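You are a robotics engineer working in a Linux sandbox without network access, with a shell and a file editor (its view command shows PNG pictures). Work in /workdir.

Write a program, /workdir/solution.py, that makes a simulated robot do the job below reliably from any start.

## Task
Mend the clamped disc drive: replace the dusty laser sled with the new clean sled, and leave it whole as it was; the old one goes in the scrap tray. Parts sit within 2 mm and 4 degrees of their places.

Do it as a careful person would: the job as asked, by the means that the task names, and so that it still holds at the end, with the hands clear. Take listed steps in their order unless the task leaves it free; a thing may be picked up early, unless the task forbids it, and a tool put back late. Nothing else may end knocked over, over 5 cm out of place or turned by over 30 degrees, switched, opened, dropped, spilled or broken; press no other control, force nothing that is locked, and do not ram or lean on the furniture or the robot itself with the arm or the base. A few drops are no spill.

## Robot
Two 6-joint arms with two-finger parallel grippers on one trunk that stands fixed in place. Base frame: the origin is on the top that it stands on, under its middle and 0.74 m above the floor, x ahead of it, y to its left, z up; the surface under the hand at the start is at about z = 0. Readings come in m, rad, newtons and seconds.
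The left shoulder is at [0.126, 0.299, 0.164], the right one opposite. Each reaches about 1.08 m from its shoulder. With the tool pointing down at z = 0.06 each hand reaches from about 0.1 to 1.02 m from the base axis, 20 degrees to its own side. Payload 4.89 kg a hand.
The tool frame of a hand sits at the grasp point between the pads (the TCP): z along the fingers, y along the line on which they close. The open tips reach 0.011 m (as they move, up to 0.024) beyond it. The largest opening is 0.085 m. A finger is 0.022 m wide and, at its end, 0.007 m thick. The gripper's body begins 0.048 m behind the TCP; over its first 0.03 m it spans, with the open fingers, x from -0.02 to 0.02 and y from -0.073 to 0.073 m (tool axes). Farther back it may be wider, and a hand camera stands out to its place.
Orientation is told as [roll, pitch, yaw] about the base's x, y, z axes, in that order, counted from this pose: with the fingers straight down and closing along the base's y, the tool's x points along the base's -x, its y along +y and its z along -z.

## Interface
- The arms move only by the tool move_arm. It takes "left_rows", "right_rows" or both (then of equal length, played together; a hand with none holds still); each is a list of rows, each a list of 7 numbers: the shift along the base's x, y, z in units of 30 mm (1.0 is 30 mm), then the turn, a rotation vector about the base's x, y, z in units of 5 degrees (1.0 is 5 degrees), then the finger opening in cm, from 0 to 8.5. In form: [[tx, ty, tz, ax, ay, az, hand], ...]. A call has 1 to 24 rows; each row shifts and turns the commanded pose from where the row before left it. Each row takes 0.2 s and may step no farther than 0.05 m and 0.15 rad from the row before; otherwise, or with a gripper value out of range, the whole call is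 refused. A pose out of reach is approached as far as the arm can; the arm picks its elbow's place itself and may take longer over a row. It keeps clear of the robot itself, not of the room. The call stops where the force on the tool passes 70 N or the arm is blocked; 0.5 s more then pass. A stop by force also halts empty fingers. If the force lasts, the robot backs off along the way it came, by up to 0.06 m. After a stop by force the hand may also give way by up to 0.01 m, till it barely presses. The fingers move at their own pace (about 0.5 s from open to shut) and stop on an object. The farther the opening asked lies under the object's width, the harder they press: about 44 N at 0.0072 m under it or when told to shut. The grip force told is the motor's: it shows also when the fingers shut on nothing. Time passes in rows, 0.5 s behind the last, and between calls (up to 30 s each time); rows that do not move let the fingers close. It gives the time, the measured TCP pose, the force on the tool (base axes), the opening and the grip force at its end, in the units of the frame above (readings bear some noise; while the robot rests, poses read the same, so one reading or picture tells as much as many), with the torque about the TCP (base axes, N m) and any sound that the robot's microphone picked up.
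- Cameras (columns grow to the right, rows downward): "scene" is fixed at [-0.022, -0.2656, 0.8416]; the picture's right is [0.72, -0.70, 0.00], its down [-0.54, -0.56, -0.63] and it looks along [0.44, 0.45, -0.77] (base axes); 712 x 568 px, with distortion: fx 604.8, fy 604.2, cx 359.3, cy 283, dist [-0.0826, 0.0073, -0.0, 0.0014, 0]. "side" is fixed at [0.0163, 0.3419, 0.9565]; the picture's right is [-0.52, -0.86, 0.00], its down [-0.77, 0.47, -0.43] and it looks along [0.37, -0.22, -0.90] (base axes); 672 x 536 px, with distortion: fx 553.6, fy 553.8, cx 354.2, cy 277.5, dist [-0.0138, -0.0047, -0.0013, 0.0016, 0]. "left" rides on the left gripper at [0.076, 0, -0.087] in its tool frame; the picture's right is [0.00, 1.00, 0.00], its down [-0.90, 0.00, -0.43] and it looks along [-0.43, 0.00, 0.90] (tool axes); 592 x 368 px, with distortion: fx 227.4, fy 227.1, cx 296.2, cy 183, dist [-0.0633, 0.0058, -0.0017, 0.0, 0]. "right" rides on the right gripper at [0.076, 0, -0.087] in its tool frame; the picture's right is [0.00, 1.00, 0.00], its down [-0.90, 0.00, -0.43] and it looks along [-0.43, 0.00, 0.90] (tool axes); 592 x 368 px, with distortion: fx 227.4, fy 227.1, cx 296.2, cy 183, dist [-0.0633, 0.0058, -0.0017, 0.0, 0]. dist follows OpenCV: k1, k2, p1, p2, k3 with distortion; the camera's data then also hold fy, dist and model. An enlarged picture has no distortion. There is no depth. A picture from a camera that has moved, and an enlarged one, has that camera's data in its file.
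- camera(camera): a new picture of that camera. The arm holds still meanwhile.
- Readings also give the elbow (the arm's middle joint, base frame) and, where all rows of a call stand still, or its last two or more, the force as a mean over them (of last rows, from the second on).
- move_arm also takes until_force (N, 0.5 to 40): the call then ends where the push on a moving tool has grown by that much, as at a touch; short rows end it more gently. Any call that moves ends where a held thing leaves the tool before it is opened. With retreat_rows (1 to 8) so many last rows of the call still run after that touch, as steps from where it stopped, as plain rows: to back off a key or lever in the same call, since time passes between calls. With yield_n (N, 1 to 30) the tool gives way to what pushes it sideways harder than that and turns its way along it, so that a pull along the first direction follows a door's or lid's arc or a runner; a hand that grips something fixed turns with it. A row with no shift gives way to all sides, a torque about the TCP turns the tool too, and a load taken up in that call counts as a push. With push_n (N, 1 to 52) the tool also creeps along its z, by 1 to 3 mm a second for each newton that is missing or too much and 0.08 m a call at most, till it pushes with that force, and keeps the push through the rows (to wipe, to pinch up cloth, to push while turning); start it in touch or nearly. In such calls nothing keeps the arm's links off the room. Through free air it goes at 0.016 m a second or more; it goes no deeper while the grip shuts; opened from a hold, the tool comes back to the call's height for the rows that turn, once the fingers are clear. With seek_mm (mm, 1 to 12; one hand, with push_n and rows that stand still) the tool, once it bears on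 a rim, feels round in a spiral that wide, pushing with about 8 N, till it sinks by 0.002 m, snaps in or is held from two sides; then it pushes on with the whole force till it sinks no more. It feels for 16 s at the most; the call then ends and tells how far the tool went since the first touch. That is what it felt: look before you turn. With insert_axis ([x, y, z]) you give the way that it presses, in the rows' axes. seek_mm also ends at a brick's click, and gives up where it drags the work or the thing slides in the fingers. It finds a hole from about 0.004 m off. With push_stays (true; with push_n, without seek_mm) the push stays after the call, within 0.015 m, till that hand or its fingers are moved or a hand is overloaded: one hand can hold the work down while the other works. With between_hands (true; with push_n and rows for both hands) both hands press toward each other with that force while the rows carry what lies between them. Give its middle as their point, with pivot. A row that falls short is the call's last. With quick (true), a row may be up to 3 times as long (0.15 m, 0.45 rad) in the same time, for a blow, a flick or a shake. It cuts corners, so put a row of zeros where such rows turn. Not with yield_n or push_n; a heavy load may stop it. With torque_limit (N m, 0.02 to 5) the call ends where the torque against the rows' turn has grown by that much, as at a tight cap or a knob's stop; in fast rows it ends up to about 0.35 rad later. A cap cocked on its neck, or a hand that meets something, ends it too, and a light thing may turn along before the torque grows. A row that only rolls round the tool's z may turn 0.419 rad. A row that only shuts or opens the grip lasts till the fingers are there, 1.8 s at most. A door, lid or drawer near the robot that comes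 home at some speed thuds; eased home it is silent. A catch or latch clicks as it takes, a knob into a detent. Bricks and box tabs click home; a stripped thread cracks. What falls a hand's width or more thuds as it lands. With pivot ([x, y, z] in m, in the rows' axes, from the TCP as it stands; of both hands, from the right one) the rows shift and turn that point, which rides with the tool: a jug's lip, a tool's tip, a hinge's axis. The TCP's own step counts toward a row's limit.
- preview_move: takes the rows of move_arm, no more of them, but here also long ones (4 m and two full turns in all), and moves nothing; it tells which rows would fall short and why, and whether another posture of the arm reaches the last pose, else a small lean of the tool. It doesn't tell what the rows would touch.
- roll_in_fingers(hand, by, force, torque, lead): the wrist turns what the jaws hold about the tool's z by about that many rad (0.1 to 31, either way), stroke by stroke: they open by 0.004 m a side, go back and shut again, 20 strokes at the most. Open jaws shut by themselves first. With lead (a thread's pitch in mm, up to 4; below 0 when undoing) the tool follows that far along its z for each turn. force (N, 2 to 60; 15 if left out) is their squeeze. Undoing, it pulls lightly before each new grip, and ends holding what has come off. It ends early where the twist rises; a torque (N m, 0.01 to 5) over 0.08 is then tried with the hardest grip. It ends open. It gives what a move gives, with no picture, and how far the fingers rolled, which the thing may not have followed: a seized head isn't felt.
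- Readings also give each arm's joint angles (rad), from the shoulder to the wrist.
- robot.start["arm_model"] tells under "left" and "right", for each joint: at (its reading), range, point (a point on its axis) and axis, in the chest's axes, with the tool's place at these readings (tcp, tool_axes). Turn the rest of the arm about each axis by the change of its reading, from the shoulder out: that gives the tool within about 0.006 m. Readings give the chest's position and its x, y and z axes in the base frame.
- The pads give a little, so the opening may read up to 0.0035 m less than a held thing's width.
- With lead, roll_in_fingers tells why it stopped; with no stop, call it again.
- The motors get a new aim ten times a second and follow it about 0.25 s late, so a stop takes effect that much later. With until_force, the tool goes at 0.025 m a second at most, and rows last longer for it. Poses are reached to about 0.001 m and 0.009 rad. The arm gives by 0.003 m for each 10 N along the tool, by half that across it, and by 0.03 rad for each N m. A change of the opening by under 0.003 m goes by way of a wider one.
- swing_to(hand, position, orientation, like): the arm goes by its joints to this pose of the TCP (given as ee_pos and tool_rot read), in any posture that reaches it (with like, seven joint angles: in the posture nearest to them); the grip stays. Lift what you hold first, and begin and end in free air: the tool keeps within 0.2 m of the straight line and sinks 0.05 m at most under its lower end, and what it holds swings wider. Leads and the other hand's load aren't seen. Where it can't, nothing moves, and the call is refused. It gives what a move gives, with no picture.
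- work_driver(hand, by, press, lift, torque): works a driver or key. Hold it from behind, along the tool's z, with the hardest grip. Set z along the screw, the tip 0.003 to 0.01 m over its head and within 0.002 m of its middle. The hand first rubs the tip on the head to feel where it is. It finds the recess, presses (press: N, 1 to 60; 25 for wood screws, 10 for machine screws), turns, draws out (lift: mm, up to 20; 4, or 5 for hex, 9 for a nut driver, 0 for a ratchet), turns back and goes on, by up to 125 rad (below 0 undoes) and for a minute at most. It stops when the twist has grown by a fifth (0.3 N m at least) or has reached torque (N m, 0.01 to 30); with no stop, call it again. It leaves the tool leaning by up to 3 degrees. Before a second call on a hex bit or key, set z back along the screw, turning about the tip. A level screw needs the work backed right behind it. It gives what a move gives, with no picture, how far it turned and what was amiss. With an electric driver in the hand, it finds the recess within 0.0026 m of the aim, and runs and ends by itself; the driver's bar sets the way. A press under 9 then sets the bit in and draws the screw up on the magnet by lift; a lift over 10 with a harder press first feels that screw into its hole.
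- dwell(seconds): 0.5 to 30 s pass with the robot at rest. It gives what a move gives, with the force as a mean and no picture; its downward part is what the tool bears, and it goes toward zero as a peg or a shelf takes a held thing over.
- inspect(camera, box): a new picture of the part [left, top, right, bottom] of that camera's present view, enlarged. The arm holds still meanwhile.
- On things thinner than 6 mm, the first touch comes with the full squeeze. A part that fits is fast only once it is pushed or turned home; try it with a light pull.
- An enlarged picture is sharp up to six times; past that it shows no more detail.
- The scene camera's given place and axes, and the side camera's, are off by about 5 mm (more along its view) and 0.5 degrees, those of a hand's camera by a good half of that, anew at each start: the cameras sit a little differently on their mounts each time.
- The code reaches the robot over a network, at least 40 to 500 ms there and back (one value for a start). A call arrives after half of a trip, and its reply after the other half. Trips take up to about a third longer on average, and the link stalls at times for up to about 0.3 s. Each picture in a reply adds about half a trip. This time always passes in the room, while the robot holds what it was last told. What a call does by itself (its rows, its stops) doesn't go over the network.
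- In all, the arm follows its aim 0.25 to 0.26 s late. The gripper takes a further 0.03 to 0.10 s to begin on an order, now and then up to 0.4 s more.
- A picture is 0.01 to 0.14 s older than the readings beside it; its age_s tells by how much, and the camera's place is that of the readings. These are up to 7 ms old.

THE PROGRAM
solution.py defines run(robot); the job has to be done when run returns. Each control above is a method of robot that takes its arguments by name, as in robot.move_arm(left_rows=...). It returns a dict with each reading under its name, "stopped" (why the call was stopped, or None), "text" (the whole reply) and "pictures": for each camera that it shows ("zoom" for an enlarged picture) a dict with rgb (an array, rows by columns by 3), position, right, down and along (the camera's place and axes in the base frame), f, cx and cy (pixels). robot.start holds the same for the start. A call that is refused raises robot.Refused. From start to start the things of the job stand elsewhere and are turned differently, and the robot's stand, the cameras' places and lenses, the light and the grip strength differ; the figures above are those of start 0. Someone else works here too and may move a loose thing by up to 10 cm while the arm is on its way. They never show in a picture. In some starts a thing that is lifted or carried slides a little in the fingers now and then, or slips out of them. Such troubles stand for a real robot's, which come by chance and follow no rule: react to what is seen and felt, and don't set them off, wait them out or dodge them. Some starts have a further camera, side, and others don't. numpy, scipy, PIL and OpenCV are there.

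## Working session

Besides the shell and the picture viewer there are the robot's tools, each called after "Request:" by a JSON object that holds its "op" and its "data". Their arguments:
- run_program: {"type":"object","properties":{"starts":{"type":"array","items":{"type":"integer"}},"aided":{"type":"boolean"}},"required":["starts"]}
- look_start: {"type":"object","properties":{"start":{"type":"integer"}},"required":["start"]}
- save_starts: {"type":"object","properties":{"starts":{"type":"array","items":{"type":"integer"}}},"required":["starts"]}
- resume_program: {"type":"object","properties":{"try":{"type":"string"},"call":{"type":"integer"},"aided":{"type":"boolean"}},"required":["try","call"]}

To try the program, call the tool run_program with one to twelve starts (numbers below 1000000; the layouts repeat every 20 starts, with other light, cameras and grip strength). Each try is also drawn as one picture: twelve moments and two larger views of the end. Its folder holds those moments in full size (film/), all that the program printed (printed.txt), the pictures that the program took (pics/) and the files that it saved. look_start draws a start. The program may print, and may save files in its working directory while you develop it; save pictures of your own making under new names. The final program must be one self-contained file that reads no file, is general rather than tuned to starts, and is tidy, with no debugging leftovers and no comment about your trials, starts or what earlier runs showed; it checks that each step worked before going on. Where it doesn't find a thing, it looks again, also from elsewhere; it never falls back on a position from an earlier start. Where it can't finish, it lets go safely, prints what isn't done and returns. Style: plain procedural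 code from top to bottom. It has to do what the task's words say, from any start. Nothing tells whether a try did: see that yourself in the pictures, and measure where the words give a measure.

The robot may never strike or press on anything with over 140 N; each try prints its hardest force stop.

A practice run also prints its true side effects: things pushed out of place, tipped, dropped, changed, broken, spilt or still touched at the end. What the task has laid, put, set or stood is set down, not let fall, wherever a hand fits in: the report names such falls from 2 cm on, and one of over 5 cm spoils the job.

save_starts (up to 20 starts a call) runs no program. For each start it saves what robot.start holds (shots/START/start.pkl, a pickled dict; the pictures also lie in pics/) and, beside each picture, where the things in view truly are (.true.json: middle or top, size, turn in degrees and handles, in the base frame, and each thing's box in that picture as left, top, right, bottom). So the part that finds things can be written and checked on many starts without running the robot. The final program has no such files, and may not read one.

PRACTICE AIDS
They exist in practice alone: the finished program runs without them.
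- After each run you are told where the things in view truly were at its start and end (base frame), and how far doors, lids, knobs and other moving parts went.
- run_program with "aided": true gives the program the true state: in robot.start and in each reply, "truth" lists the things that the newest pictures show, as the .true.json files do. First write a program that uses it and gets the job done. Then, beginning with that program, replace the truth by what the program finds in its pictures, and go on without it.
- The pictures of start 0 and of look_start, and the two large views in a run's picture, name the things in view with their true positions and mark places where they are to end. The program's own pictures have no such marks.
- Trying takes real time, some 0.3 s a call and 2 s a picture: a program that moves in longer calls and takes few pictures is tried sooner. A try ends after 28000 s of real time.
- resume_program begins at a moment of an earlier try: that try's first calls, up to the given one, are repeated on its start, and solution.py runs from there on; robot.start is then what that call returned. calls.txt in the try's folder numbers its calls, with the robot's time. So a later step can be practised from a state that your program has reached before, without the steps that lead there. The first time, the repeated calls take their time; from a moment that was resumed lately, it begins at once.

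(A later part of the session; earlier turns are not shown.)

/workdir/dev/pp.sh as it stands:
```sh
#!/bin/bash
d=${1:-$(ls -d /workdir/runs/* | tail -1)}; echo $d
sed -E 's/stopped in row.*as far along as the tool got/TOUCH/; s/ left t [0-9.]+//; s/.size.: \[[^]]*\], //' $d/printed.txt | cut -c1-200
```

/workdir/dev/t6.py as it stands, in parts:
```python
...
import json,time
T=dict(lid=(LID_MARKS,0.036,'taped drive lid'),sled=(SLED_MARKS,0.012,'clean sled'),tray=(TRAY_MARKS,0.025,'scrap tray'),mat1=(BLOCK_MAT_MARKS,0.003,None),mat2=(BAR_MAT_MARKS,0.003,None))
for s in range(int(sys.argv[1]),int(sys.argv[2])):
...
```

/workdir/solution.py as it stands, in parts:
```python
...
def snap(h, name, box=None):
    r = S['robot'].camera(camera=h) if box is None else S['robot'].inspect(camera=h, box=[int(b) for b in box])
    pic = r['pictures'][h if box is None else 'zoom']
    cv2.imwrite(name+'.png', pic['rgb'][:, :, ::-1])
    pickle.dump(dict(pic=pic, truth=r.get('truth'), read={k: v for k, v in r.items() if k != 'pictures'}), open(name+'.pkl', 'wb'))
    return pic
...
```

```bash
cd /workdir && cat dev/e8.py; dev/pp.sh runs/009_start0 | cut -c1-190 | tail -32; cat dev/e4.py | head -30; dev/pp.sh runs/005_start0 | cut -c1-190 | tail -14
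```

```text
def press(n, dz=0.0007, lim=15):
    for i in range(n):
        r = rel([0,0,-dz], still=2)
        if r['left_ft_force'][2] > lim or 'heard' in r['text']: break
    return r
def run(robot):
    init(robot)
    G([0.359,0.172,0.07]); fine([0.359,0.172,0.067])
    down(0.05); r=press(20, dz=0.001, lim=45); print(r['text'], r.keys())
    press(2, dz=0.001, lim=45)
    snap('left','e1'); truth('lid')
    fine([0.359,0.172,0.064]); snap('left','e2'); truth('lid')
    G(g=0, p=S['left']['p'], still=3)
    for i in range(14):
        r = rel([0,0,0.0007], still=2)
        if 'heard' in r['text']: break
    snap('left','e3'); truth('lid')
    rel([0,0,0.015], step=0.005)
    fine([0.359,0.172,0.074])
    down(0.05); r=press(20, dz=0.001, lim=45)
    snap('left','e4'); truth('lid')
    G(g=2.2, p=S['left']['p'], still=3)
    G([0.359,0.172,0.1]); snap('left','e5'); truth('lid')
right_joint angles: [-0.421, -0.721, 0.0, 2.084, 1.363, 1.571, -0.421]
right_elbow: [-0.1927, -0.2997, 0.4834]
left joints allow a turn about the tool's z of: [1.745, -4.189]
chest position: [-0.0, -0.0001, 0.1641]
chest axes: [[1.0, 0.0, 0.0005], [0.0, 1.0, 0.0003], [-0.0005, -0.0003, 1.0]] dict_keys(['stopped', 'text', 'time_s', 'left_ee_pos', 'left_tool_rot', 'left_ft_force', 'left_mean force', 'lef
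 p [0.3601, 0.1712, 0.061] rot [ -0.3   0.  -90. ] F [-6.9, 5.2, 47.6] M [0.1, 0.46, -0.03] gap 0.0242 gf 8.3 stop None []
  TRUE {'name': 'taped drive lid', 'centre': [0.356, 0.172, 0.044], 'yaw': -90.0, 'tilt': 0, 'foot_top_z': [0.032, 0.055]}
 p [0.3578, 0.1717, 0.0622] rot [ -0.1   0.  -89.9] F [0.9, -0.6, 0.2] M [-0.01, -0.01, 0.0] gap 0.0219 gf 0.1 stop stopped in row 1 (left hand): the held thing left the tool; the commanded 
 p [0.3588, 0.1725, 0.0644] rot [ -0.1   0.  -89.9] F [0.6, 0.5, -0.9] M [0.03, -0.01, -0.01] gap 0.0219 gf 0.1 stop None []
 p [0.3587, 0.1724, 0.0633] rot [ -0.1   0.  -89.9] F [-0.6, 0.0, 0.4] M [0.01, 0.0, 0.01] gap 0.0219 gf 0.0 stop None []
 p [0.3587, 0.1707, 0.0642] rot [ -0.1   0.  -89.9] F [-0.3, -0.6, 0.0] M [-0.02, 0.02, 0.01] gap 0.0219 gf 0.0 stop None []
 p [0.3593, 0.1728, 0.0644] rot [ -0.1   0.  -89.9] F [0.2, -0.5, 0.0] M [0.01, 0.0, 0.0] gap 0.0219 gf 0.0 stop None []
  TRUE {'name': 'taped drive lid', 'centre': [0.356, 0.172, 0.044], 'yaw': -90.0, 'tilt': 0, 'foot_top_z': [0.032, 0.055]}
 p [0.359, 0.1727, 0.0643] rot [ -0.1   0.  -90. ] F [-0.7, -0.9, 0.3] M [-0.01, 0.02, -0.01] gap 0.0028 gf 38.7 stop None []
 p [0.3591, 0.1725, 0.0662] rot [ -0.1   0.  -90. ] F [0.4, 0.7, -0.3] M [-0.03, 0.04, 0.03] gap 0.0028 gf 39.0 stop None ['heard: pop']
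  TRUE {'name': 'taped drive lid', 'centre': [0.356, 0.172, 0.046], 'yaw': -90.0, 'tilt': 0, 'foot_top_z': [0.034, 0.057]}
 p [0.3595, 0.1722, 0.0794] rot [ -0.1   0.  -89.9] F [-0.2, 0.1, -0.1] M [0.0, 0.0, -0.03] gap 0.0028 gf 38.8 stop None []
 p [0.3579, 0.1721, 0.0736] rot [ -0.1   0.  -89.9] F [-0.9, -0.5, 0.0] M [-0.01, 0.01, -0.01] gap 0.0028 gf 38.1 stop None []
 p [0.3596, 0.1713, 0.0751] rot [ -0.1   0.  -89.9] F [-0.8, -0.6, -0.2] M [0.0, 0.01, -0.04] gap 0.0028 gf 38.3 stop None []
 p [0.3596, 0.1727, 0.0737] rot [ -0.1   0.  -89.9] F [0.1, 0.1, 0.2] M [0.0, -0.03, 0.0] gap 0.0028 gf 38.8 stop None []
 p [0.3584, 0.1716, 0.0735] rot [ -0.1   0.  -90. ] F [0.6, 0.2, -1.5] M [0.01, -0.04, 0.03] gap 0.0028 gf 38.5 stop None []
 p [0.3591, 0.1723, 0.0744] rot [ -0.1   0.  -89.9] F [-0.4, 0.2, -0.1] M [0.02, 0.0, 0.01] gap 0.0028 gf 38.6 stop None []
 p [0.3594, 0.1724, 0.0643] rot [ -0.2   0.  -90. ] F [-2.3, 0.1, -0.1] M [0.02, 0.07, -0.02] gap 0.0028 gf 39.0 stop TOUCH []
 p [0.3594, 0.1723, 0.0641] rot [ -0.1   0.  -89.9] F [-2.1, 0.7, 1.8] M [0.01, 0.02, 0.03] gap 0.0028 gf 38.4 stop None []
 p [0.3594, 0.1723, 0.0641] rot [ -0.1   0.  -89.9] F [-1.7, 0.5, 2.5] M [0.03, 0.0, -0.01] gap 0.0028 gf 38.8 stop None []
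 p [0.3595, 0.1722, 0.064] rot [ -0.1   0.  -90. ] F [-2.7, 1.1, 8.7] M [0.01, 0.06, 0.02] gap 0.0028 gf 38.8 stop None []
 p [0.3595, 0.1722, 0.064] rot [ -0.1   0.  -90. ] F [-2.1, 0.9, 8.2] M [0.02, 0.06, 0.0] gap 0.0028 gf 38.7 stop None []
 p [0.3592, 0.1722, 0.0631] rot [ -0.2   0.  -90. ] F [-5.1, 1.7, 9.4] M [0.04, 0.03, 0.0] gap 0.0028 gf 38.2 stop None ['heard: snap']
  TRUE {'name': 'taped drive lid', 'centre': [0.356, 0.172, 0.043], 'yaw': -90.0, 'tilt': 0, 'foot_top_z': [0.031, 0.054]}
 p [0.3591, 0.1722, 0.0631] rot [ -0.1   0.  -90. ] F [-0.1, 0.3, -0.8] M [0.01, 0.0, 0.02] gap 0.0221 gf 0.1 stop None []
 p [0.358, 0.1716, 0.0989] rot [  0.    0.  -89.9] F [1.1, -0.1, -0.8] M [-0.02, 0.01, 0.01] gap 0.0221 gf 0.1 stop None []
  TRUE {'name': 'taped drive lid', 'centre': [0.356, 0.172, 0.043], 'yaw': -90.0, 'tilt': 0, 'foot_top_z': [0.031, 0.054]}
def run(robot):
    init(robot)
    go('right', [0.30, -0.38, 0.32], meas=False)
    def G(p, R=None, **k):
        go('left', p, R, meas=False, **k)
        q, Rm = pose('left'); print('    err mm', np.round((q-S['left']['p'])*1e3, 1), np.round(np.degrees(Rot.from_matrix(Rm@S['left']['R'].T).as_rotvec()), 2))
    G([0.35, 0.02, 0.22])
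    G([0.35, 0.02, 0.12]); G([0.35, 0.02, 0.12]); G([0.35, 0.02, 0.12], still=3)
    G([0.35, 0.02, 0.08]); G([0.35, 0.02, 0.07]); G([0.35, 0.02, 0.06])
    for i in range(1,5): G([0.35+0.0003*i, 0.02, 0.06])
    for i in range(1,5): G([0.3512-0.0003*i, 0.02+0.0003*i, 0.06])
    G([0.35, 0.02, 0.06], ori(0,0,-90)); G([0.35, 0.02, 0.06], ori(0,0,0))
    for g in (8.5, 7, 6, 5, 4, 3, 2, 1, 0):
        G([0.35, 0.02, 0.032], g=g, still=3)
        r = go('left', [0.35, 0.02, 0.005], meas=False, step=0.0015, until_force=3)
        print(r['text'][:200] if g==8.5 else '')
        S['left']['p'], S['left']['R'] = pose('left')
        G([0.35, 0.02, 0.032])
 p [0.3492, 0.0193, 0.0318] rot [-0.1 -0.1  0. ] F [-0.3, -0.7, 0.1] M [-0.02, 0.0, -0.02] gap 0.0204 gf 0.2 stop None []
    err mm [-0.8 -0.7 -0.2] [ 0.   -0.11 -0.  ]
 p [0.3491, 0.0193, 0.0317] rot [-0.1  0.   0. ] F [-0.3, -1.0, 0.1] M [0.0, 0.01, -0.01] gap 0.0104 gf 0.0 stop None []
    err mm [-0.9 -0.7 -0.3] [0. 0. 0.]
 p [0.3491, 0.0202, 0.0242] rot [-0.1  0.   0. ] F [-0.1, 0.1, 0.4] M [0.02, 0.01, -0.05] gap 0.0104 gf 0.0 stop TOUCH []

 p [0.3504, 0.02, 0.0325] rot [-0.1 -0.1  0. ] F [-0.3, 0.2, 0.2] M [0.02, 0.01, 0.01] gap 0.0104 gf 0.0 stop None []
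    err mm [0.4 0.  0.5] [ 0.   -0.11 -0.  ]
 p [0.3504, 0.0201, 0.0324] rot [-0.1 -0.1  0. ] F [-1.0, 0.2, -0.2] M [0.03, 0.04, -0.02] gap 0.0002 gf 31.8 stop None []
    err mm [0.4 0.1 0.4] [ 0.   -0.11 -0.  ]
 p [0.3513, 0.0193, 0.024] rot [-0.1  0.   0. ] F [0.1, -0.4, 0.5] M [0.01, 0.03, -0.01] gap 0.0002 gf 32.1 stop TOUCH []

 p [0.3506, 0.0202, 0.0318] rot [-0.1 -0.1  0. ] F [0.7, -0.5, 0.6] M [0.0, 0.01, 0.02] gap 0.0002 gf 31.9 stop None []
    err mm [ 0.6  0.2 -0.2] [ 0.   -0.11 -0.  ]
```

```bash
cd /workdir && cat > src/a_head.py <<'EOF'
"""Mend the clamped disc drive: lid off, deck plate out, swap the laser sled, plate in, lid on.

The left hand does the work. Its camera finds each thing by fitting the thing's edges to
enlarged pictures. A part's seat is the pose in which that part was found in the drive.
"""
import cv2
import numpy as np
from numpy.linalg import inv, norm
from scipy.optimize import least_squares
from scipy.spatial.transform import Rotation

MM = 0.001
state = {}  # the robot, its last readings and what is known about the things


class Mishap(Exception):
    """A step went wrong, and can be tried again."""


class Unfinished(Exception):
    """The job can't be done."""
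EOF
cat > src/b_geom.py <<'EOF'


# ---------------------------------------------------------------- poses (4 x 4 matrices)
# The hand's pose has its origin at the TCP and its z pointing away from the fingertips.

def frame(x=0.0, y=0.0, z=0.0, yaw=0.0, pitch=0.0, roll=0.0):
    """A pose; the angles are in degrees."""
    pose = np.eye(4)
    pose[:3, :3] = Rotation.from_euler("xyz", (roll, pitch, yaw), degrees=True).as_matrix()
    pose[:3, 3] = x, y, z
    return pose


def nudge(step):
    """The pose made of a shift and a rotation vector."""
    pose = frame(*step[:3])
    pose[:3, :3] = Rotation.from_rotvec(step[3:]).as_matrix()
    return pose


def raised(pose, height):
    return frame(z=height) @ pose


def levelled(pose):
    return frame(*pose[:3, 3], yaw_of(pose))


def carry(pose, points):
    return np.asarray(points) @ pose[:3, :3].T + pose[:3, 3]


def yaw_of(pose):
    return np.degrees(np.arctan2(pose[1, 0], pose[0, 0]))


def tilt_of(pose):
    return np.degrees(np.arccos(np.clip(pose[2, 2], -1, 1)))


def near(one, other, distance, angle):
    """Whether two poses lie within a distance (m) and an angle (degrees) of each other."""
    turn = np.degrees(Rotation.from_matrix(one[:3, :3].T @ other[:3, :3]).magnitude())
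    return norm(one[:3, 3] - other[:3, 3]) < distance and turn < angle
EOF
cat > src/c_model.py <<'EOF'


# ---------------------------------------------------------------- the things
# Sizes are in mm, in the thing's own frame: the origin lies in the middle of its top face,
# and x points to the back of the drive.
# A mark is a point on an edge: place (3), outward normal (3), tint (3) and kind (1).
# The tint is the colour by which the inside exceeds the outside; ANY takes any contrast.
# A solid is a box that the fingers must keep off: x from and to, y from and to, and its top.

ANY, DARK, RED, BLUE = (0, 0, 0), (-0.58, -0.58, -0.58), (0.8, -0.4, -0.4), (-0.8, -0.2, 0.6)
AMBER, YELLOW, COPPER, GREY = (0.7, 0.0, -0.7), (0.4, 0.4, -0.8), (0.8, -0.5, -0.3), (-0.8, 0.5, 0.3)
PRINTED, RIM = 0, 1  # a rim is a clean edge only where its wall faces away from the camera


def box(x0, x1, y0, y1):
    return [(x0, y0), (x1, y0), (x1, y1), (x0, y1)]


def outline(corners, tint, kind, spacing, z=0.0, rounding=0.0):
    """Marks along a closed line of straight edges that has the inside on its left."""
    marks = []
    for start, end in zip(np.float64(corners), np.roll(corners, -1, 0)):
        length = norm(end - start)
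        way, margin = (end - start) / length, rounding + min(1.0 + spacing / 2, length / 4)
        for step in np.linspace(margin, length - margin, max(2, round((length - 2 * rounding) / spacing))):
            marks.append([*(start + step * way) * MM, z * MM, way[1], -way[0], 0, *tint, kind])
    return marks


def circle(x, y, radius, tint, count, z=0.0):
    angles = np.arange(count) * 2 * np.pi / count
    return [[(x + radius * c) * MM, (y + radius * s) * MM, z * MM, c, s, 0, *tint, PRINTED]
            for c, s in zip(np.cos(angles), np.sin(angles))]


def tip_depth(gap):
    """How far the fingertips reach beyond the TCP at an opening."""
    return np.interp(gap / MM, [0, 10, 20, 30, 40, 50, 60, 70, 85],
                     [24.0, 24.2, 24.1, 23.5, 22.4, 20.9, 18.9, 16.0, 10.8]) * MM


def grips(yaws, width, bite, slacks, shifts=(0,), x=0.0):
    """Ways to hold a thing, with the fingertips `bite` below its top and opened by a slack before."""
    return [dict(pose=frame(x * MM, 0, tip_depth(width * MM) - bite * MM, yaw) @ frame(shift * MM),
                 width=width * MM, opening=(width + slack) * MM, cost=0.03 * abs(shift) + 0.04 * (slacks[0] - slack))
            for yaw in yaws for slack in slacks for shift in shifts]


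LID = dict(
    marks=np.array(outline(box(-65.6, 64.8, -65.9, 65.9), ANY, RIM, 4)
                   + outline(box(-60.4, -1.85, -39.3, 39.3), ANY, PRINTED, 4)
                   + outline(box(-45.05, -32.45, -36, 36), YELLOW, PRINTED, 2)),
    heights=(36, 20, 6), thickness=5, solids=[(-66, 65, -66, 66, 0), (1, 5, -14, 14, 18)],
    grips=grips((-90, 90), width=3, bite=-2.7, slacks=(19,), x=3))
PLATE = dict(
    marks=np.array(outline(box(-38, 38, -26, 26), COPPER, RIM, 2, rounding=4)
                   + outline(box(-30, 2, -7, 7)[::-1], ANY, RIM, 2)
                   + circle(20, 0, 12.3, GREY, 40)
                   + outline(box(-26, -12, -13.7, -12.3), DARK, PRINTED, 3)
                   + outline(box(-26, -12, -19.7, -18.3), DARK, PRINTED, 3)),
    heights=(35, 14), thickness=8, solids=[(-38, 38, -26, 26, 0)],
    grips=grips((0, 180), width=52, bite=5.7, slacks=(12, 7), shifts=(0, -8, 8, -16, 16)))
SLED = dict(
    marks=np.array(outline([(12, -14), (12, 14), (9, 14), (9, 21), (-9, 21), (-9, 14), (-12, 14), (-12, -14),
                            (-9, -14), (-9, -21), (9, -21), (9, -14)], ANY, RIM, 1.2)
                   + outline(box(-12, -6, -12, 12), AMBER, PRINTED, 1.2)
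                   + circle(4, 0, 5.45, DARK, 28) + circle(4, 0, 2.93, ANY, 16)),
    heights=(20,), thickness=6, solids=[(-12, 12, -21, 21, 0)],
    grips=(grips((0, 180), width=42, bite=4.6, slacks=(12, 7), shifts=(0, -3, 3, -6, 6))
           + grips((-90, 90), width=24, bite=4.6, slacks=(11, 6), shifts=(0, -3, 3, -6, 6))))
TRAY = dict(
    marks=np.array(outline(box(-65, 65, -49.6, 49.6), RED, RIM, 5, rounding=14)), heights=(25,),
    solids=[(-65, 65, -50, 50, -21), (-65, -60, -50, 50, 0), (60, 65, -50, 50, 0),
            (-65, 65, -50, -45, 0), (-65, 65, 45, 50, 0)])
BLOCK_MAT = dict(
    marks=np.array(outline(box(-116, 116, -79.5, 79.5), BLUE, PRINTED, 10)
                   + outline(box(-11.3, 84.6, -48, 48), ANY, PRINTED, 6, z=14.5)
                   + outline(box(-91.7, -75.9, 31.2, 48.9), ANY, PRINTED, 3, z=9.5)),
    heights=(3,), solids=[(-116, 116, -80, 80, 0), (-11.3, 84.6, -48, 48, 15), (-92, -75.5, 31, 49, 10)])
BAR_MAT = dict(
    marks=np.array(outline(box(-45.2, 45.2, -78.8, 78.8), BLUE, PRINTED, 8)
                   + outline(box(-27.2, -19.8, -66, -6.5), ANY, PRINTED, 5, z=7.8)
                   + outline(box(20.8, 28.2, -66, -6.5), ANY, PRINTED, 5, z=7.8)),
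    heights=(3,), solids=[(-45, 45, -79, 79, 0), (-28, -19, -66, -6, 8), (20, 29, -66, -6, 8), (-15, 4, 36, 55, 10)])
DRIVE = dict(  # in the frame of the shut lid: floor, walls, clamps, base, the sled's stops and the spindle
    solids=[(-66, 65, -66, 66, -11), (-70, -62, -66, 66, 0), (22, 65, -66, 66, 0), (-66, 65, -66, -45, 0),
            (-66, 65, 45, 66, 0), (-31, 29, -85, 85, -11), (-61, 59, -92, 92, -30),
            (-52, -22, -15, 15, -7), (-14, 12, -13, 13, -5)])
THINGS = {"lid": LID, "deck plate": PLATE, "dusty sled": SLED, "clean sled": SLED, "scrap tray": TRAY,
          "block mat": BLOCK_MAT, "bar mat": BAR_MAT, "drive": DRIVE}

# Where a part's top face comes to lie, in the frame of what bears it.
ON_BLOCK, ON_STAND = frame(36.7 * MM, 0, 16.5 * MM), frame(-83.8 * MM, 40 * MM, 16.5 * MM)
ON_BARS, IN_TRAY = frame(0.5 * MM, -36.2 * MM, 16.5 * MM), frame(z=-15 * MM)
PLATE_IN_DRIVE, SLED_IN_DRIVE = frame(-21 * MM, 0, -3 * MM), frame(-37 * MM, 0, -5 * MM)


def radius_of(marks):
    return norm(marks[:, :2], axis=1).max()
EOF
cat > src/d_see.py <<'EOF'


# ---------------------------------------------------------------- pictures and edge fitting

FREE = np.array([0.05, 0.05, 0.03, 0.2, 0.2, 0.5])  # how far a fit may stray: shift (m), turn (rad)
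LEVEL = FREE * (1, 1, 1, 0, 0, 1)
FLAT = FREE * (1, 1, 0, 0, 0, 1)
MOUNT_PLAY = np.array([0.004, 0.004, 0.004, 0.008, 0.008, 0.008])


def lens_of(picture):
    """A picture's camera: its stated pose and its lens."""
    camera = frame(*picture["position"])
    axes = np.stack([picture["right"], picture["down"], picture["along"]], 1)
    camera[:3, :3] = Rotation.from_matrix(axes).as_matrix()
    return dict(camera=camera, f=picture["f"], fy=picture.get("fy", picture["f"]), cx=picture["cx"],
                cy=picture["cy"], dist=picture.get("dist", np.zeros(5)), size=np.array(picture["rgb"].shape[1::-1]))


def project(view, points, mount=None):
    """The pixels of points of the base frame, and their depths."""
    camera = view["camera"] @ (state["mount"] if mount is None else mount)
    local = (points - camera[:3, 3]) @ camera[:3, :3]
    depth = np.maximum(local[..., 2], MM)
    x, y = np.clip(local[..., 0] / depth, -2, 2), np.clip(local[..., 1] / depth, -2, 2)
    k1, k2, p1, p2, k3 = view["dist"]
    r2 = x * x + y * y
    bend = 1 + r2 * (k1 + r2 * (k2 + r2 * k3))
    u = x * bend + 2 * p1 * x * y + p2 * (r2 + 2 * x * x)
    v = y * bend + p1 * (r2 + 2 * y * y) + 2 * p2 * x * y
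    return np.stack([view["f"] * u + view["cx"], view["fy"] * v + view["cy"]], -1), depth


def eye(view):
    return (view["camera"] @ state["mount"])[:3, 3]


def sample(image, pixels):
    pixels = np.float32(pixels)
    return cv2.remap(image, pixels[..., 0], pixels[..., 1], cv2.INTER_LINEAR)


def make_view(picture):
    """A picture of the hand's camera, with a mask of the pixels that the gripper leaves free."""
    view = dict(lens_of(picture), rgb=np.float32(picture["rgb"]), free=np.ones(picture["rgb"].shape[:2], np.uint8))
    view["hand"] = view["camera"] @ inv(state["bracket"])
    half, tip = state["gap"] / 2, -tip_depth(state["gap"])
    pad = (-0.012, 0.012), [(half - 0.001, tip - 0.001), (half + 0.009, tip - 0.001),
                            (half - 0.001, tip + 0.045), (half + 0.017, tip + 0.035)]
    links = (-0.02, 0.02), [(half + 0.001, tip + 0.034), (half + 0.036, tip + 0.034), (0.078, 0.055), (0.004, 0.06)]
    palm = (-0.024, 0.02), [(0, 0.047), (0.05, 0.047), (0, 0.07), (0.05, 0.07)]
    for ends, profile in (pad, links, palm):
        for side in (1, -1):
            corners = carry(view["hand"], [(x, side * y, z) for x in ends for y, z in profile])
            cv2.fillConvexPoly(view["free"], cv2.convexHull(np.int32(np.round(project(view, corners)[0]))), 0)
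    return view


def photograph(marks, pose, margin):
    """An enlarged view of where a thing is expected."""
    present = dict(state["lens"], camera=state["hand"] @ state["bracket"])
    pixels, depth = project(present, carry(pose, marks[:, :3]))
    border = margin * present["f"] / depth.mean()
    low = np.clip(pixels.min(0) - border, 0, present["size"] - 60)
    high = np.clip(pixels.max(0) + border, low + 60, present["size"])
    reply = state["robot"].inspect(camera="left", box=[int(edge) for edge in (*low, *high)])
    return make_view(reply["pictures"]["zoom"])


def search(view, marks, guess, span, turn):
    """The best few level poses, with scores, within `span` (m) and `turn` (degrees) of a guess."""
    marks = marks[np.abs(marks[:, 2]) < MM]
    marks, centre = marks[::1 + len(marks) // 90], guess[:3, 3]
    radius = radius_of(marks)
    cell = max(radius / 35, 0.7 * (eye(view)[2] - centre[2]) / view["f"])
    rim, size = int(radius / cell) + 2, 2 * int(span / cell) + 1
    steps = (np.arange(size + 2 * rim) - size // 2 - rim) * cell
    x, y = np.meshgrid(centre[0] + steps, centre[1] + steps, indexing="ij")
    pixels, depth = project(view, np.stack([x, y, np.full_like(x, centre[2])], -1))
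    blur = 0.4 * cell * view["f"] / norm(eye(view) - centre)
    from_above = sample(cv2.GaussianBlur(view["rgb"], (0, 0), blur), pixels)
    hidden = cv2.erode(sample(view["free"], pixels) * (depth > 0.03), np.ones((5, 5))) == 0
    by_x, by_y = cv2.Sobel(from_above, -1, 0, 1) / 4, cv2.Sobel(from_above, -1, 1, 0) / 4
    weights = np.where(marks[:, 6:9].any(1), 1.0, 0.5)
    answers, found = {}, []
    for yaw in yaw_of(guess) + np.linspace(-turn, turn, 2 * int(np.radians(turn) * radius / cell / 2) + 3):
        cells = np.int32(np.round(carry(frame(yaw=yaw), marks[:, :3])[:, :2] / cell)) + rim
        ways = np.round((np.degrees(np.arctan2(marks[:, 4], marks[:, 3])) + yaw) / 22.5) % 16
        score = np.zeros((size, size), np.float32)
        for (i, j), way, tint, weight in zip(cells, ways, map(tuple, marks[:, 6:9]), weights):
            if (way, tint) not in answers:
                answer = np.where(hidden, 0.25, edge_strength(by_x, by_y, way * np.pi / 8, tint))
                answers[way, tint] = np.float32(answer * weight / weights.sum())
            score += answers[way, tint][i:i + size, j:j + size]
        for _ in range(3):
            _, best, _, (j, i) = cv2.minMaxLoc(score)
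            found.append((best, frame(x[i + rim, 0], y[0, j + rim], centre[2], yaw)))
            cv2.circle(score, (j, i), rim // 2, 0, -1)
    distinct = []
    for score, pose in sorted(found, key=lambda entry: -entry[0]):
        if len(distinct) < 3 and not any(near(pose, other, radius / 2, 35) for _, other in distinct):
            distinct.append((score, pose))
    return distinct


def edge_strength(by_x, by_y, angle, tint):
    """From 0 to 1: how clearly each cell lies on an edge with this outward normal and tint."""
    c, s = np.float32([np.cos(angle), np.sin(angle)])
    across, along = -c * by_x - s * by_y, s * by_x - c * by_y
    if any(tint):
        contrast = across @ np.float32(tint) - np.abs(along @ np.float32(tint))
    else:
        contrast = (norm(across, axis=2) - norm(along, axis=2)) / 3 ** 0.5
    strength = np.tanh(np.maximum(contrast, 0) / 12)
    return 0.7 * cv2.dilate(strength, np.ones((3, 3))) + 0.3 * strength


def match_edges(view, marks, pose, reach):
    """The marks in sight, each with the pixel, within `reach` (m), where its edge shows."""
    places, normals = carry(pose, marks[:, :3]), marks[:, 3:6] @ pose[:3, :3].T
    pixels, depth = project(view, places)
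    along = project(view, places + MM * np.cross(pose[:3, 2], normals))[0] - pixels
    along /= norm(along, axis=1, keepdims=True) + 1e-9
    across = along[:, ::-1] * (1, -1)
    scale = np.sum((project(view, places + MM * normals)[0] - pixels) * across, 1) / MM
    across, scale = across * np.sign(scale)[:, None], np.abs(scale)
    toward = eye(view) - places
    facing = np.sum(toward * normals, 1) / norm(toward, axis=1)
    shown = (facing * marks[:, 9] < 0.02) & (toward @ pose[:3, 2] > 0.02) & (depth > 0.03)
    for side in (-3, 3):
        shown &= sample(view["free"], (pixels + side * across)[None])[0] > 0
    if shown.sum() < 12:
        return None
    marks, pixels, along, across, scale = (a[shown] for a in (marks, pixels, along, across, scale))

    count = int(2 * max(1.5, reach * np.median(scale))) + 1
    offsets = np.arange(-count - 5, count + 6) / 2
    width = np.clip(0.5 * MM * np.median(scale), 0.7, 3.0)
    grid = pixels[:, None] + offsets[None, :, None] * across[:, None]
    colours = np.mean([sample(view["rgb"], grid + k * width * along[:, None]) for k in (-1, -0.5, 0, 0.5, 1)], 0)
    weights = np.array([1, 3, 6, 8, 6, 0, -6, -8, -6, -3, -1]) / 24
    step = sum(weight * colours[:, k:k + 2 * count + 1] for k, weight in enumerate(weights))
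    tinted = np.einsum("nkc,nc->nk", step, marks[:, 6:9])
    contrast = np.where(marks[:, 6:9].any(1)[:, None], tinted, norm(step, axis=2) / 3 ** 0.5)

    inner, offsets, rows = contrast[:, 1:-1], offsets[6:-6], np.arange(len(marks))
    peaks = (inner >= contrast[:, :-2]) & (inner > contrast[:, 2:])
    best = np.argmax(inner * peaks * (1 - 0.5 * (2 * offsets / count) ** 2), 1)
    before, top, after = (contrast[rows, best + k] for k in range(3))
    found = peaks[rows, best] & (top > 4)
    offset = found * (offsets[best] + 0.25 * (before - after) / np.minimum(before - 2 * top + after, -1e-6))
    return dict(marks=marks, edges=pixels + offset[:, None] * across, across=across, found=found,
                noise=np.hypot(0.15 + 2 / np.maximum(top, 1), 0.06 * MM * scale),
                hit=found & (np.abs(offset) < 0.4 + 0.15 * MM * scale))


def fit(views, marks, poses, play, reaches=(2.0, 1.0, 0.6), calibrate=False):
    """Fit a thing's pose, and on request the camera's mount, to the edges in the views.

    It starts from one pose for each view, and returns the pose and the share of the marks
    in sight that lie on an edge.
    """
    pose = first = poses[0]
    play = np.r_[play, MOUNT_PLAY] if calibrate else play
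    strayed = np.zeros(len(play))
    for reach in reaches:
        matches = [(view, match_edges(view, marks, start, reach * MM)) for view, start in zip(views, poses)]
        matches = [(view, seen) for view, seen in matches if seen and seen["found"].sum() >= 8]
        if not matches:
            return pose, 0.0

        def misses(values):
            step = values * play
            trial, mount = first @ nudge(step[:6]), nudge(step[6:]) if calibrate else None
            parts = [values]
            for view, seen in matches:
                pixels = project(view, carry(trial, seen["marks"][:, :3]), mount)[0]
                parts.append((np.sum((pixels - seen["edges"]) * seen["across"], 1) / seen["noise"])[seen["found"]])
            return np.concatenate(parts)

        loss = "soft_l1" if reach == reaches[0] else "cauchy"
        strayed = least_squares(misses, strayed, loss=loss, f_scale=reach / 0.6, max_nfev=30).x
        pose = first @ nudge((strayed * play)[:6])
        poses = [pose] * len(views)
        if calibrate:
            state["mount"] = nudge((strayed * play)[6:])
    matches = [match_edges(view, marks, pose, 0.6 * MM) for view in views]
    hits = [seen["hit"] for seen in matches if seen]
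    return pose, np.concatenate(hits).mean() if hits else 0.0


def has_clean_lens(view, pose):
    """Whether a sled's lens is blue, judged against the black ring round it."""
    lens, ring = (np.median(sample(view["rgb"], project(view, carry(pose, np.array(
        circle(4, 0, radius, ANY, 24))[:, :3]))[0][None])[0], 0) + 10 for radius in (1.9, 4.2))
    return lens[2] / lens[0] > ring[2] / ring[0]


def spot(view, name, guess, span, turn):
    """A thing's pose as one view shows it near a guess, or None."""
    marks = THINGS[name]["marks"]
    found = search(view, marks, guess, span, turn)
    size = radius_of(marks) / MM
    fits = [fit([view], marks, [pose], FREE, (1 + size / 20, 2.0, 1.0, 0.6))
            for score, pose in found if score > max(0.5, found[0][0] - 0.15)]
    for pose, quality in sorted(fits, key=lambda entry: -entry[1]):
        if quality > 0.6 and ("sled" not in name or has_clean_lens(view, pose) == (name == "clean sled")):
            return pose
    return None
EOF
cat > src/e_arm.py <<'EOF'


# ---------------------------------------------------------------- the arm

YAW_LIMIT = 105  # degrees that the wrist turns either way, all over the table


def hand_pose(reply, side="left"):
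    return frame(*reply[side + "_ee_pos"], *np.degrees(reply[side + "_tool_rot"])[::-1])


def rows_between(start, goal, opening, stride):
    """Rows for a straight move that turns the wrist by way of its middle position."""
    ends = [np.r_[pose[:3, 3], Rotation.from_matrix(pose[:3, :3]).as_euler("xyz", degrees=True)[::-1]]
            for pose in (start, goal)]
    change = ends[1] - ends[0]
    count = 1 + int(max(norm(change[:3]) / stride, np.abs(change[3:]).sum() / 8))
    poses = [frame(*values) for values in np.linspace(*ends, count + 1)]
    rows = []
    for before, after in zip(poses, poses[1:]):
        turn = Rotation.from_matrix(after[:3, :3] @ before[:3, :3].T).as_rotvec(degrees=True)
        rows.append(np.r_[(after - before)[:3, 3] / 0.03, turn / 5, opening * 100].tolist())
    return rows


def move(goal, stride=0.04, until_force=None):
    """Move the left hand straight to a pose. Returns whether a touch ended the move."""
    rows = rows_between(state["aim"], goal, state["opening"], stride) + [[0.0] * 6 + [state["opening"] * 100]]
    options = dict(until_force=until_force) if until_force else {}
    state["aim"], stopped = goal, None
    while rows and not stopped:
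        reply = state["robot"].move_arm(left_rows=rows[:24], **options)
        rows, stopped = rows[24:], reply["stopped"]
        state.update(hand=hand_pose(reply), gap=reply["left_finger_gap"], force=np.array(reply["left_ft_force"]))
        state["heard"] += [line for line in reply["text"].splitlines() if line.startswith("heard")]
    if stopped:
        state["aim"] = state["hand"]
    if state["width"] and state["gap"] < state["width"] - min(4 * MM, state["width"] / 2):
        raise Mishap("it slipped out of the fingers")
    if stopped and not until_force:
        raise Mishap("the arm was stopped: " + stopped)
    return bool(stopped)


def settle(goal, stride=0.04):
    """Move to a pose, and correct what the arm misses of it."""
    move(goal, stride)
    if not near(state["hand"], goal, 6 * MM, 3):
        raise Mishap("the hand can't get there")
    for _ in range(5):
        miss = goal[:3, 3] - state["hand"][:3, 3]
        if norm(miss * (1, 1, 0.3)) < 0.4 * MM:
            break
        move(frame(*0.7 * miss) @ state["aim"])


def set_fingers(opening):
    state.update(opening=opening, width=0.0)
    for _ in range(2):
        move(state["aim"])


def travel_height():
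    """The height of the TCP at which the hand, and what it holds, clear all the things."""
    tops = [pose[2, 3] + solid[4] * MM for name, pose in state["poses"].items() for solid in THINGS[name]["solids"]]
    return max(tops, default=state["table"] + 0.06) + 0.01 + state["hang"]


def travel(goal):
    """Go up, across and down to a pose."""
    height, stride = travel_height(), 0.025 if state["width"] else 0.045
    if state["aim"][2, 3] < height - 2 * MM:
        move(raised(state["aim"], height - state["aim"][2, 3]), 0.015)
    move(raised(goal, max(0.0, height - goal[2, 3])), stride)
    if goal[2, 3] < height:
        move(goal, 0.015)


def park_right_arm():
    start = hand_pose(state["robot"].start, "right")
    above = raised(start, max(0.0, 0.34 - start[2, 3]))
    rows = rows_between(start, above, 0.085, 0.045) + rows_between(above, frame(0.3, -0.42, 0.34), 0.085, 0.045)
    for first in range(0, len(rows), 24):
        stopped = state["robot"].move_arm(right_rows=rows[first:first + 24])["stopped"]
        if stopped:
            raise Unfinished("the right arm was stopped: " + stopped)
EOF
cat > src/f_find.py <<'EOF'


# ---------------------------------------------------------------- finding the things

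def vantage(name, pose, aside=0.0, yaw=0.0):
    """A pose of the hand from which its camera sees all of a thing, clear of the fingers."""
    height = max(0.06 + radius_of(THINGS[name]["marks"]), travel_height() + 0.01 - pose[2, 3])
    behind, _, above = state["bracket"][:3, 3]
    return frame(*pose[:3, 3], yaw) @ frame(-behind - 0.25 * (height + above), aside * (height + above), height)


def measure(name, guess):
    """Look at a thing from two sides and note its pose. Returns whether it was there."""
    marks, views, poses = THINGS[name]["marks"], [], []
    for aside, span, turn in ((-0.22, 0.025, 180), (0.22, 0.01, 8)):
        travel(vantage(name, guess, aside))
        views.append(photograph(marks, guess, span))
        guess = spot(views[-1], name, guess, span, turn)
        if guess is None:
            return False
        poses.append(guess)
    pose, quality = fit(views, marks, poses, FREE, (0.7, 1.0, 0.6))
    if tilt_of(pose) < 1.5:
        pose, quality = fit(views, marks, [levelled(pose)] * 2, LEVEL, (0.7, 0.6))
    if quality > 0.6:
        state["poses"][name] = pose
    return quality > 0.6


def sight(name):
    """Search the whole picture for a thing. Returns its rough pose, or None."""
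    thing, view = THINGS[name], make_view(state["robot"].camera(camera="left")["pictures"]["left"])
    x, y, z = eye(view)
    found = [entry for height in thing["heights"]
             for entry in search(view, thing["marks"], frame(x + 0.3 * z, y, state["table"] + height * MM), z, 180)]
    for score, guess in sorted(found, key=lambda entry: -entry[0])[:3]:
        if score > 0.7:
            pose = spot(photograph(thing["marks"], guess, 0.015), name, guess, 0.015, 180)
            if pose is not None and -0.02 < pose[2, 3] - state["table"] < 0.07:
                return pose
    return None


def lookouts(last_seen):
    """Poses of the hand from which to search: round where a thing was last seen, then all over the table."""
    if last_seen is not None:
        x, y = last_seen[:2, 3]
        for yaw in (0, -80, 80):
            yield frame(min(x, 0.48), y, state["table"] + 0.22, yaw)
    for x, yaw in ((0.38, 0), (0.27, 0), (0.46, 0), (0.36, -80), (0.36, 80)):
        for y in sorted((-0.15, 0.18, 0.5), key=lambda y: abs(y - state["hand"][1, 3])):
            yield frame(x, y, state["table"] + 0.29, yaw)


def find(name):
    """A thing's present pose."""
    last_seen = state["poses"].get(name)
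    if last_seen is not None and measure(name, last_seen):
        return state["poses"][name]
    for lookout in lookouts(last_seen):
        travel(lookout)
        guess = sight(name)
        if guess is not None and measure(name, guess):
            return state["poses"][name]
    raise Unfinished(f"I can't find the {name}")


def calibrate():
    """Work out how the camera sits on the hand from views of the shut lid; the lid gives the drive's pose."""
    lid, views, poses = find("lid"), [], []
    middle = frame(*lid[:3, 3])
    for yaw, lean, aside in ((90, -22, 0), (90, 15, 0.3), (0, 25, 0), (0, -25, 0), (-90, -15, 0.3), (-90, 22, 0)):
        travel(middle @ frame(roll=lean) @ inv(middle) @ vantage("lid", lid, aside, yaw))
        view = photograph(LID["marks"], lid, 0.015)
        pose = spot(view, "lid", lid, 0.015, 8)
        if pose is not None:
            views.append(view)
            poses.append(pose)
    if len(views) < 4:
        raise Mishap("the lid shows in too few pictures")
    lid, quality = fit(views, LID["marks"], poses, FREE, (0.7, 1.5, 1.0, 0.6), calibrate=True)
    if quality < 0.6 or tilt_of(lid) > 2:
        raise Mishap("the pictures of the lid don't agree")
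    state["poses"]["lid"] = state["poses"]["drive"] = levelled(lid)
    state["table"] = lid[2, 3] - LID["heights"][0] * MM
EOF
cat > src/g_hold.py <<'EOF'


# ---------------------------------------------------------------- picking up and setting down

def ground(points, without):
    """The height of what lies under each point, leaving one thing out."""
    heights = np.full(len(points), state["table"])
    for name, pose in state["poses"].items():
        if name != without:
            x, y, _ = carry(inv(pose), points).T / MM
            for x0, x1, y0, y1, top in THINGS[name]["solids"]:
                tops = carry(pose, np.stack([x, y, np.full_like(x, top)], 1) * MM)[:, 2]
                heights = np.where((x > x0) & (x < x1) & (y > y0) & (y < y1), np.maximum(heights, tops), heights)
    return heights


def clash(name, pose, grip):
    """How badly the fingers would meet other things with this grip on a thing in this pose."""
    hand = pose @ grip["pose"]
    if abs(yaw_of(hand)) > YAW_LIMIT:
        return np.inf
    cost = 0.0
    for margin, weight in ((0.5, 4.0), (1.5, 0.4), (3.0, 0.2)):
        points = [(x * MM, side * y, rise * MM - tip_depth(grip["width"]))
                  for rise, half_width, thickness in ((0, 11, 7), (15, 11, 12), (32, 20, 36))
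                  for x in np.linspace(-half_width - margin, half_width + margin, 9)
                  for y in np.linspace(grip["width"] / 2 + MM, grip["opening"] / 2 + (thickness + margin) * MM, 6)
                  for side in (-1, 1)]
        points = carry(hand, points)
        cost += weight * np.clip((np.max(ground(points, name) - points[:, 2]) - MM) / (2 * MM), 0, 2)
    return cost


def plan(name, goal, rest):
    """The best grip for taking a thing to a goal; or, to change the grip there, to its rest."""
    choices = [(0.0, goal)] + [(1.5 + abs(yaw) / 200, rest @ frame(yaw=yaw)) for yaw in (0, -90, 90)]
    pose, best = state["poses"][name], (np.inf, None, None)
    for grip in THINGS[name]["grips"]:
        cost = grip["cost"] + abs(yaw_of(pose @ grip["pose"])) / 1000 + clash(name, pose, grip)
        for detour, place in choices:
            if cost + detour < best[0] and not (detour and near(pose, place, 5 * MM, 30)):
                best = min(best, (cost + detour + clash(name, place, grip), grip, place), key=lambda entry: entry[0])
    if best[1] is None:
        raise Unfinished(f"there is no way to take hold of the {name}")
    return best[1:]


def pick_up(name, grip):
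    """Grip a thing and lift it. Returns how it looks in the hand, and how it truly sits there."""
    thing, pose = THINGS[name], state["poses"][name]
    state["opening"] = grip["opening"]
    travel(raised(pose @ grip["pose"], 0.02))
    pose, quality = fit([photograph(thing["marks"], pose, 0.006)], thing["marks"], [pose], FLAT)
    if quality < 0.55:
        raise Mishap("it is no longer where it was")
    hand = pose @ grip["pose"]
    settle(raised(hand, 0.007))
    move(hand, 1.5 * MM, until_force=4)
    if state["hand"][2, 3] - hand[2, 3] > 2.5 * MM:
        raise Mishap("the fingers met something on the way down")
    if abs(state["hand"][2, 3] - hand[2, 3]) > 0.6 * MM:
        move(raised(state["aim"], hand[2, 3] - state["hand"][2, 3]), 1.5 * MM, until_force=4)
    set_fingers(max(0.0, grip["width"] - 0.009))
    if abs(state["gap"] - grip["width"]) > min(3 * MM, grip["width"] / 2):
        raise Mishap("the fingers didn't close on it")

    view = photograph(thing["marks"], pose, 0.006)
    pose, quality = fit([view], thing["marks"], [pose], FLAT, (3.0, 2.0, 1.0, 0.6))
    look = fit([view], thing["marks"], [pose], FREE, (1.0, 0.6))[0]
    if quality < 0.5:
        raise Mishap("it moved as the fingers closed")
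    del state["poses"][name]
    state.update(width=grip["width"], hang=grip["pose"][2, 3] + thing["thickness"] * MM + 0.1 * radius_of(thing["marks"]))
    move(raised(state["aim"], 0.009), 0.003)
    return inv(view["hand"]) @ look, inv(view["hand"]) @ pose


def in_hand(name, look, held):
    """How a held thing sits in the hand now, told by how its look has changed since it was gripped."""
    marks, expected = THINGS[name]["marks"], state["hand"] @ look
    view = photograph(marks, expected, 0.008)
    pose, quality = fit([view], marks, [expected], FREE)
    if quality < 0.7:
        other = spot(view, name, expected, 0.015, 15)
        if other is None and quality < 0.5:
            return None
        pose = pose if other is None else other
    now = inv(view["hand"]) @ pose
    return held if near(now, look, 0.3 * MM, 0.5) else now @ inv(look) @ held


def set_down(name, goal, look, held, leeway):
    """Lower a held thing to a pose, until it bears. Returns whether it came down to within `leeway` of it."""
    travel(raised(goal @ inv(held), 0.012))
    for _ in range(3):
        now = in_hand(name, look, held)
        now = held if now is None else now
        hand = goal @ inv(now)
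        settle(raised(hand, 0.006), 0.005)
        move(raised(state["aim"], -0.014), 1.5 * MM, until_force=5)
        if name == "lid" and near(goal, state["poses"]["drive"], MM, 1):
            press_home(hand)
        if (state["hand"] @ now)[2, 3] - goal[2, 3] < leeway:
            return True
        move(raised(state["aim"], 0.01), 0.005)
    move(raised(state["aim"], -0.014), 1.5 * MM, until_force=4)
    return False


def press_home(hand):
    """Push the lid down by its tab until it snaps in."""
    state["heard"] = []
    for _ in range(14):
        if any("snap" in sound for sound in state["heard"]) or state["force"][2] > 22:
            break
        if state["hand"][2, 3] - hand[2, 3] > 2.5 * MM and state["force"][2] > 7:
            break
        move(raised(state["aim"], -MM))
    state["latched"] = any("snap" in sound for sound in state["heard"])


def let_go(opening):
    """Open the fingers and take the hand up."""
    set_fingers(opening)
    state["hang"] = 0.025
    move(raised(state["aim"], 0.02), 0.007)


def bring(name, goal, rest, arrived, leeway):
    """Take a thing to a goal, again and again until a look shows that it has arrived."""
    for _ in range(10):
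        try:
            if arrived(find(name)):
                return
            grip, place = plan(name, goal(), rest)
        except Mishap as mishap:
            print(f"looking for the {name}: {mishap}")
            continue
        try:
            look, held = pick_up(name, grip)
            if not set_down(name, place, look, held, leeway):
                print(f"{name}: it didn't go all the way down")
        except Mishap as mishap:
            print(f"{name}: {mishap}")
            lower_load()
        state["poses"].setdefault(name, resting(name, state["hand"] @ inv(grip["pose"])))
        let_go(grip["opening"])
        state["opening"] = 0.085
    raise Unfinished(f"the {name} didn't get to its place")


def resting(name, pose):
    """Where a thing comes to rest that leaves the hand in this pose."""
    height = ground(pose[None, :3, 3], name)[0] + THINGS[name]["thickness"] * MM
    return frame(*pose[:2, 3], height, yaw_of(pose)) if pose[2, 3] > height + 0.012 else levelled(pose)


def lower_load():
    """If the fingers still hold something, lower it until it bears."""
    width, state["width"] = state["width"], 0.0
    if width and state["gap"] > width - min(4 * MM, width / 2):
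        move(raised(state["aim"], state["table"] + 0.02 - state["aim"][2, 3]), 2 * MM, until_force=4)
EOF
cat > src/h_job.py <<'EOF'


# ---------------------------------------------------------------- the job

def rest_of(name):
    """The place on the mats where a part is laid aside."""
    mat, place = {"lid": ("block mat", ON_BLOCK), "deck plate": ("bar mat", ON_BARS)}.get(name, ("block mat", ON_STAND))
    return levelled(state["poses"][mat]) @ place


def lay_aside(name):
    rest = rest_of(name)
    bring(name, lambda: rest, rest, lambda pose: near(pose, rest, 0.008, 12), 3 * MM)


def seat(name, place):
    """Put a part into its place in the drive."""
    def seated(pose):
        return (near(pose, place, 1.5 * MM, 3) and abs(pose[2, 3] - place[2, 3]) < 0.8 * MM
                and (name != "lid" or state["latched"]))

    bring(name, lambda: place, rest_of(name), seated, 0.7 * MM)


def scrap(name):
    def goal():
        return frame(*(find("scrap tray") @ IN_TRAY)[:3, 3], yaw_of(state["poses"][name]))

    def inside(pose):
        return np.all(np.abs((inv(find("scrap tray")) @ pose)[:3, 3] - IN_TRAY[:3, 3]) < (0.05, 0.036, 0.006))

    bring(name, goal, rest_of(name), inside, 3 * MM)


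def uncovered(name, place):
    """The seat of a part that has just been uncovered."""
    state["poses"][name] = state["poses"]["drive"] @ place
    pose = find(name)
    if not near(pose, state["poses"]["drive"] @ place, 0.01, 10):
        raise Unfinished(f"the {name} isn't in the drive")
    return levelled(pose)


def mend(to_do):
    park_right_arm()
    calibrate()
    for name in ("scrap tray", "bar mat", "block mat", "clean sled"):
        find(name)
    to_do.pop(0)

    lid = state["poses"]["lid"]
    state["poses"]["lid"] = rest_of("lid")
    blocked = min(clash("clean sled", state["poses"]["clean sled"], grip) for grip in SLED["grips"] if grip["width"] > 0.04)
    state["poses"]["lid"] = lid
    if blocked > 0.5:
        lay_aside("clean sled")
    lay_aside("lid")
    to_do.pop(0)

    plate_seat = uncovered("deck plate", PLATE_IN_DRIVE)
    lay_aside("deck plate")
    to_do.pop(0)

    sled_seat = uncovered("dusty sled", SLED_IN_DRIVE)
    scrap("dusty sled")
    to_do.pop(0)

    seat("clean sled", sled_seat)
    to_do.pop(0)

    seat("deck plate", plate_seat)
    to_do.pop(0)

    seat("lid", state["poses"]["drive"])
    to_do.pop(0)


def run(robot):
    hand, lens = hand_pose(robot.start), lens_of(robot.start["pictures"]["left"])
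    state.update(robot=robot, hand=hand, aim=hand, gap=robot.start["left_finger_gap"], opening=0.085, width=0.0,
                 hang=0.025, heard=[], latched=False, lens=lens, bracket=inv(hand) @ lens["camera"],
                 mount=np.eye(4), table=0.0, poses={})
    to_do = ["find the things", "take off the lid", "take out the deck plate", "put the dusty sled in the scrap tray",
             "fit the clean sled", "put back the deck plate", "shut the lid"]
    try:
        mend(to_do)
        print("The drive is mended.")
    except (Unfinished, Mishap, robot.Refused) as reason:
        print(f"Stopped: {reason}. Not done: {', '.join(to_do)}.")
        lower_load()
        let_go(min(0.085, state["gap"] + 0.012))
    travel(raised(levelled(state["aim"]), 0.2 - state["aim"][2, 3]))
EOF
cat > dev/debug.py <<'EOF'


# ---- development hooks
import pickle, time, os
def ps(p):
    e=Rotation.from_matrix(p[:3,:3]).as_euler('xyz',degrees=True)
    return '%.2f %.2f %.2f | %.2f %.2f %.2f'%(*(p[:3,3]*1e3),*e)
DBG=dict(n=0,call=0,truth=[],t=0)
TRUE={'lid':'taped drive lid','deck plate':'deck plate','dusty sled':'dusty laser sled','clean sled':'clean sled','scrap tray':'scrap tray'}
def tr(name):
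    for t in DBG['truth'] or []:
        if t['name']==TRUE.get(name): return '  TRUE %s yaw %s tilt %s z %s'%(t['centre'][:2],t['yaw']+90,t['tilt'],t['foot_top_z'])
    return ''
class Proxy:
    def __init__(s,r): s.r=r; s.start=r.start; s.Refused=r.Refused
    def __getattr__(s,k):
        def f(**a):
            out=getattr(s.r,k)(**a); DBG['call']+=1
            if 'truth' in out: DBG['truth']=out['truth']
            if 'time_s' in out: DBG['t']=out['time_s']
            if k=='move_arm':
                snd=[l for l in out['text'].splitlines() if l.startswith('heard')]
                if out['stopped'] or snd or np.abs(out['left_ft_force']).max()>3.5:
                    print('    #%d'%DBG['call'],out['left_ee_pos'],'F',out['left_ft_force'],'gap',out['left_finger_gap'],snd,(out['stopped'] or '')[:95])
            else:
                DBG['n']+=1; pic=list(out['pictures'].values())[0]
                pickle.dump(dict(pic=pic,gap=state['gap'],mount=state['mount'],bracket=state['bracket'],truth=out.get('truth')),open('p%03d.pkl'%DBG['n'],'wb'))
            return out
        return f
def hook(name,after,before=None):
    old=globals()[name]
    def new(*a,**k):
        if before: before(*a,**k)
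        r=old(*a,**k); after(r,*a,**k); return r
    globals()[name]=new
def _fit(r,views,marks,poses,play,*a,**k):
    DBG['q']=r[1]; DBG.setdefault('qs',[]).append((len(views),r[1],r[0],play is FREE))
hook('fit',_fit)
def qs():
    out=' '.join('%s%.2f'%('J' if n>1 else '',q) for n,q,p,f in DBG.get('qs',[])); DBG['qs']=[]; return 'q '+out
def _measure(r,name,guess):
    free=[p for n,q,p,f in DBG.get('qs',[]) if n>1 and f]
    print('  measure',name,'p%d'%DBG['n'],ps(state['poses'][name]) if r else 'FAILED',('(free %s)'%ps(free[-1]).split(' ',2)[2] if free else ''),qs(),tr(name))
hook('measure',_measure)
hook('sight',lambda r,name:print('  sight',name,'p%d'%DBG['n'],None if r is None else ps(r),qs()))
hook('calibrate',lambda r:print('CAL',ps(state['poses']['drive']),' mount',ps(state['mount']),qs(),tr('lid')))
hook('plan',lambda r,name,*a:print('PLAN',name,'t',DBG['t'],'#%d'%DBG['call'],'grip',ps(r[0]['pose']),round(r[0]['opening']*1e3),'to',ps(r[1])))
hook('pick_up',lambda r,name,g:print('  picked p%d'%DBG['n'],'held',ps(r[1]),' bias',ps(inv(r[1])@r[0]),'gap',state['gap'],qs()))
def _inhand(r,name,look,held):
    p=DBG['qs'][-1][2] if DBG.get('qs') else None
    print('  in hand p%d'%DBG['n'],'change',None if p is None else ps(inv(look)@inv(state['hand'])@p),'LOST' if r is None else 'same' if r is held else 'SLID '+ps(inv(held)@r),qs(),tr(name))
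hook('in_hand',_inhand)
hook('set_down',lambda r,name,goal,look,held,lee:print('  set down',r,'miss',ps(inv(goal)@state['hand']@held)))
_run=run
def run(robot):
    t=time.process_time()
    _run(Proxy(robot))
    print('END t',DBG['t'],'calls',DBG['call'],'pics',DBG['n'],'cpu',round(time.process_time()-t))
EOF
cat > dev/build.sh <<'EOF'
#!/bin/bash
cd /workdir
if [ "$1" = final ]; then cat src/*.py > solution.py; else cat src/*.py dev/debug.py > solution.py; fi
python3 -c "import ast;ast.parse(open('solution.py').read())" && python3 -c "import solution" && wc -l solution.py; rm -rf __pycache__
EOF
chmod +x dev/build.sh; dev/build.sh
```

```text
856 solution.py
```

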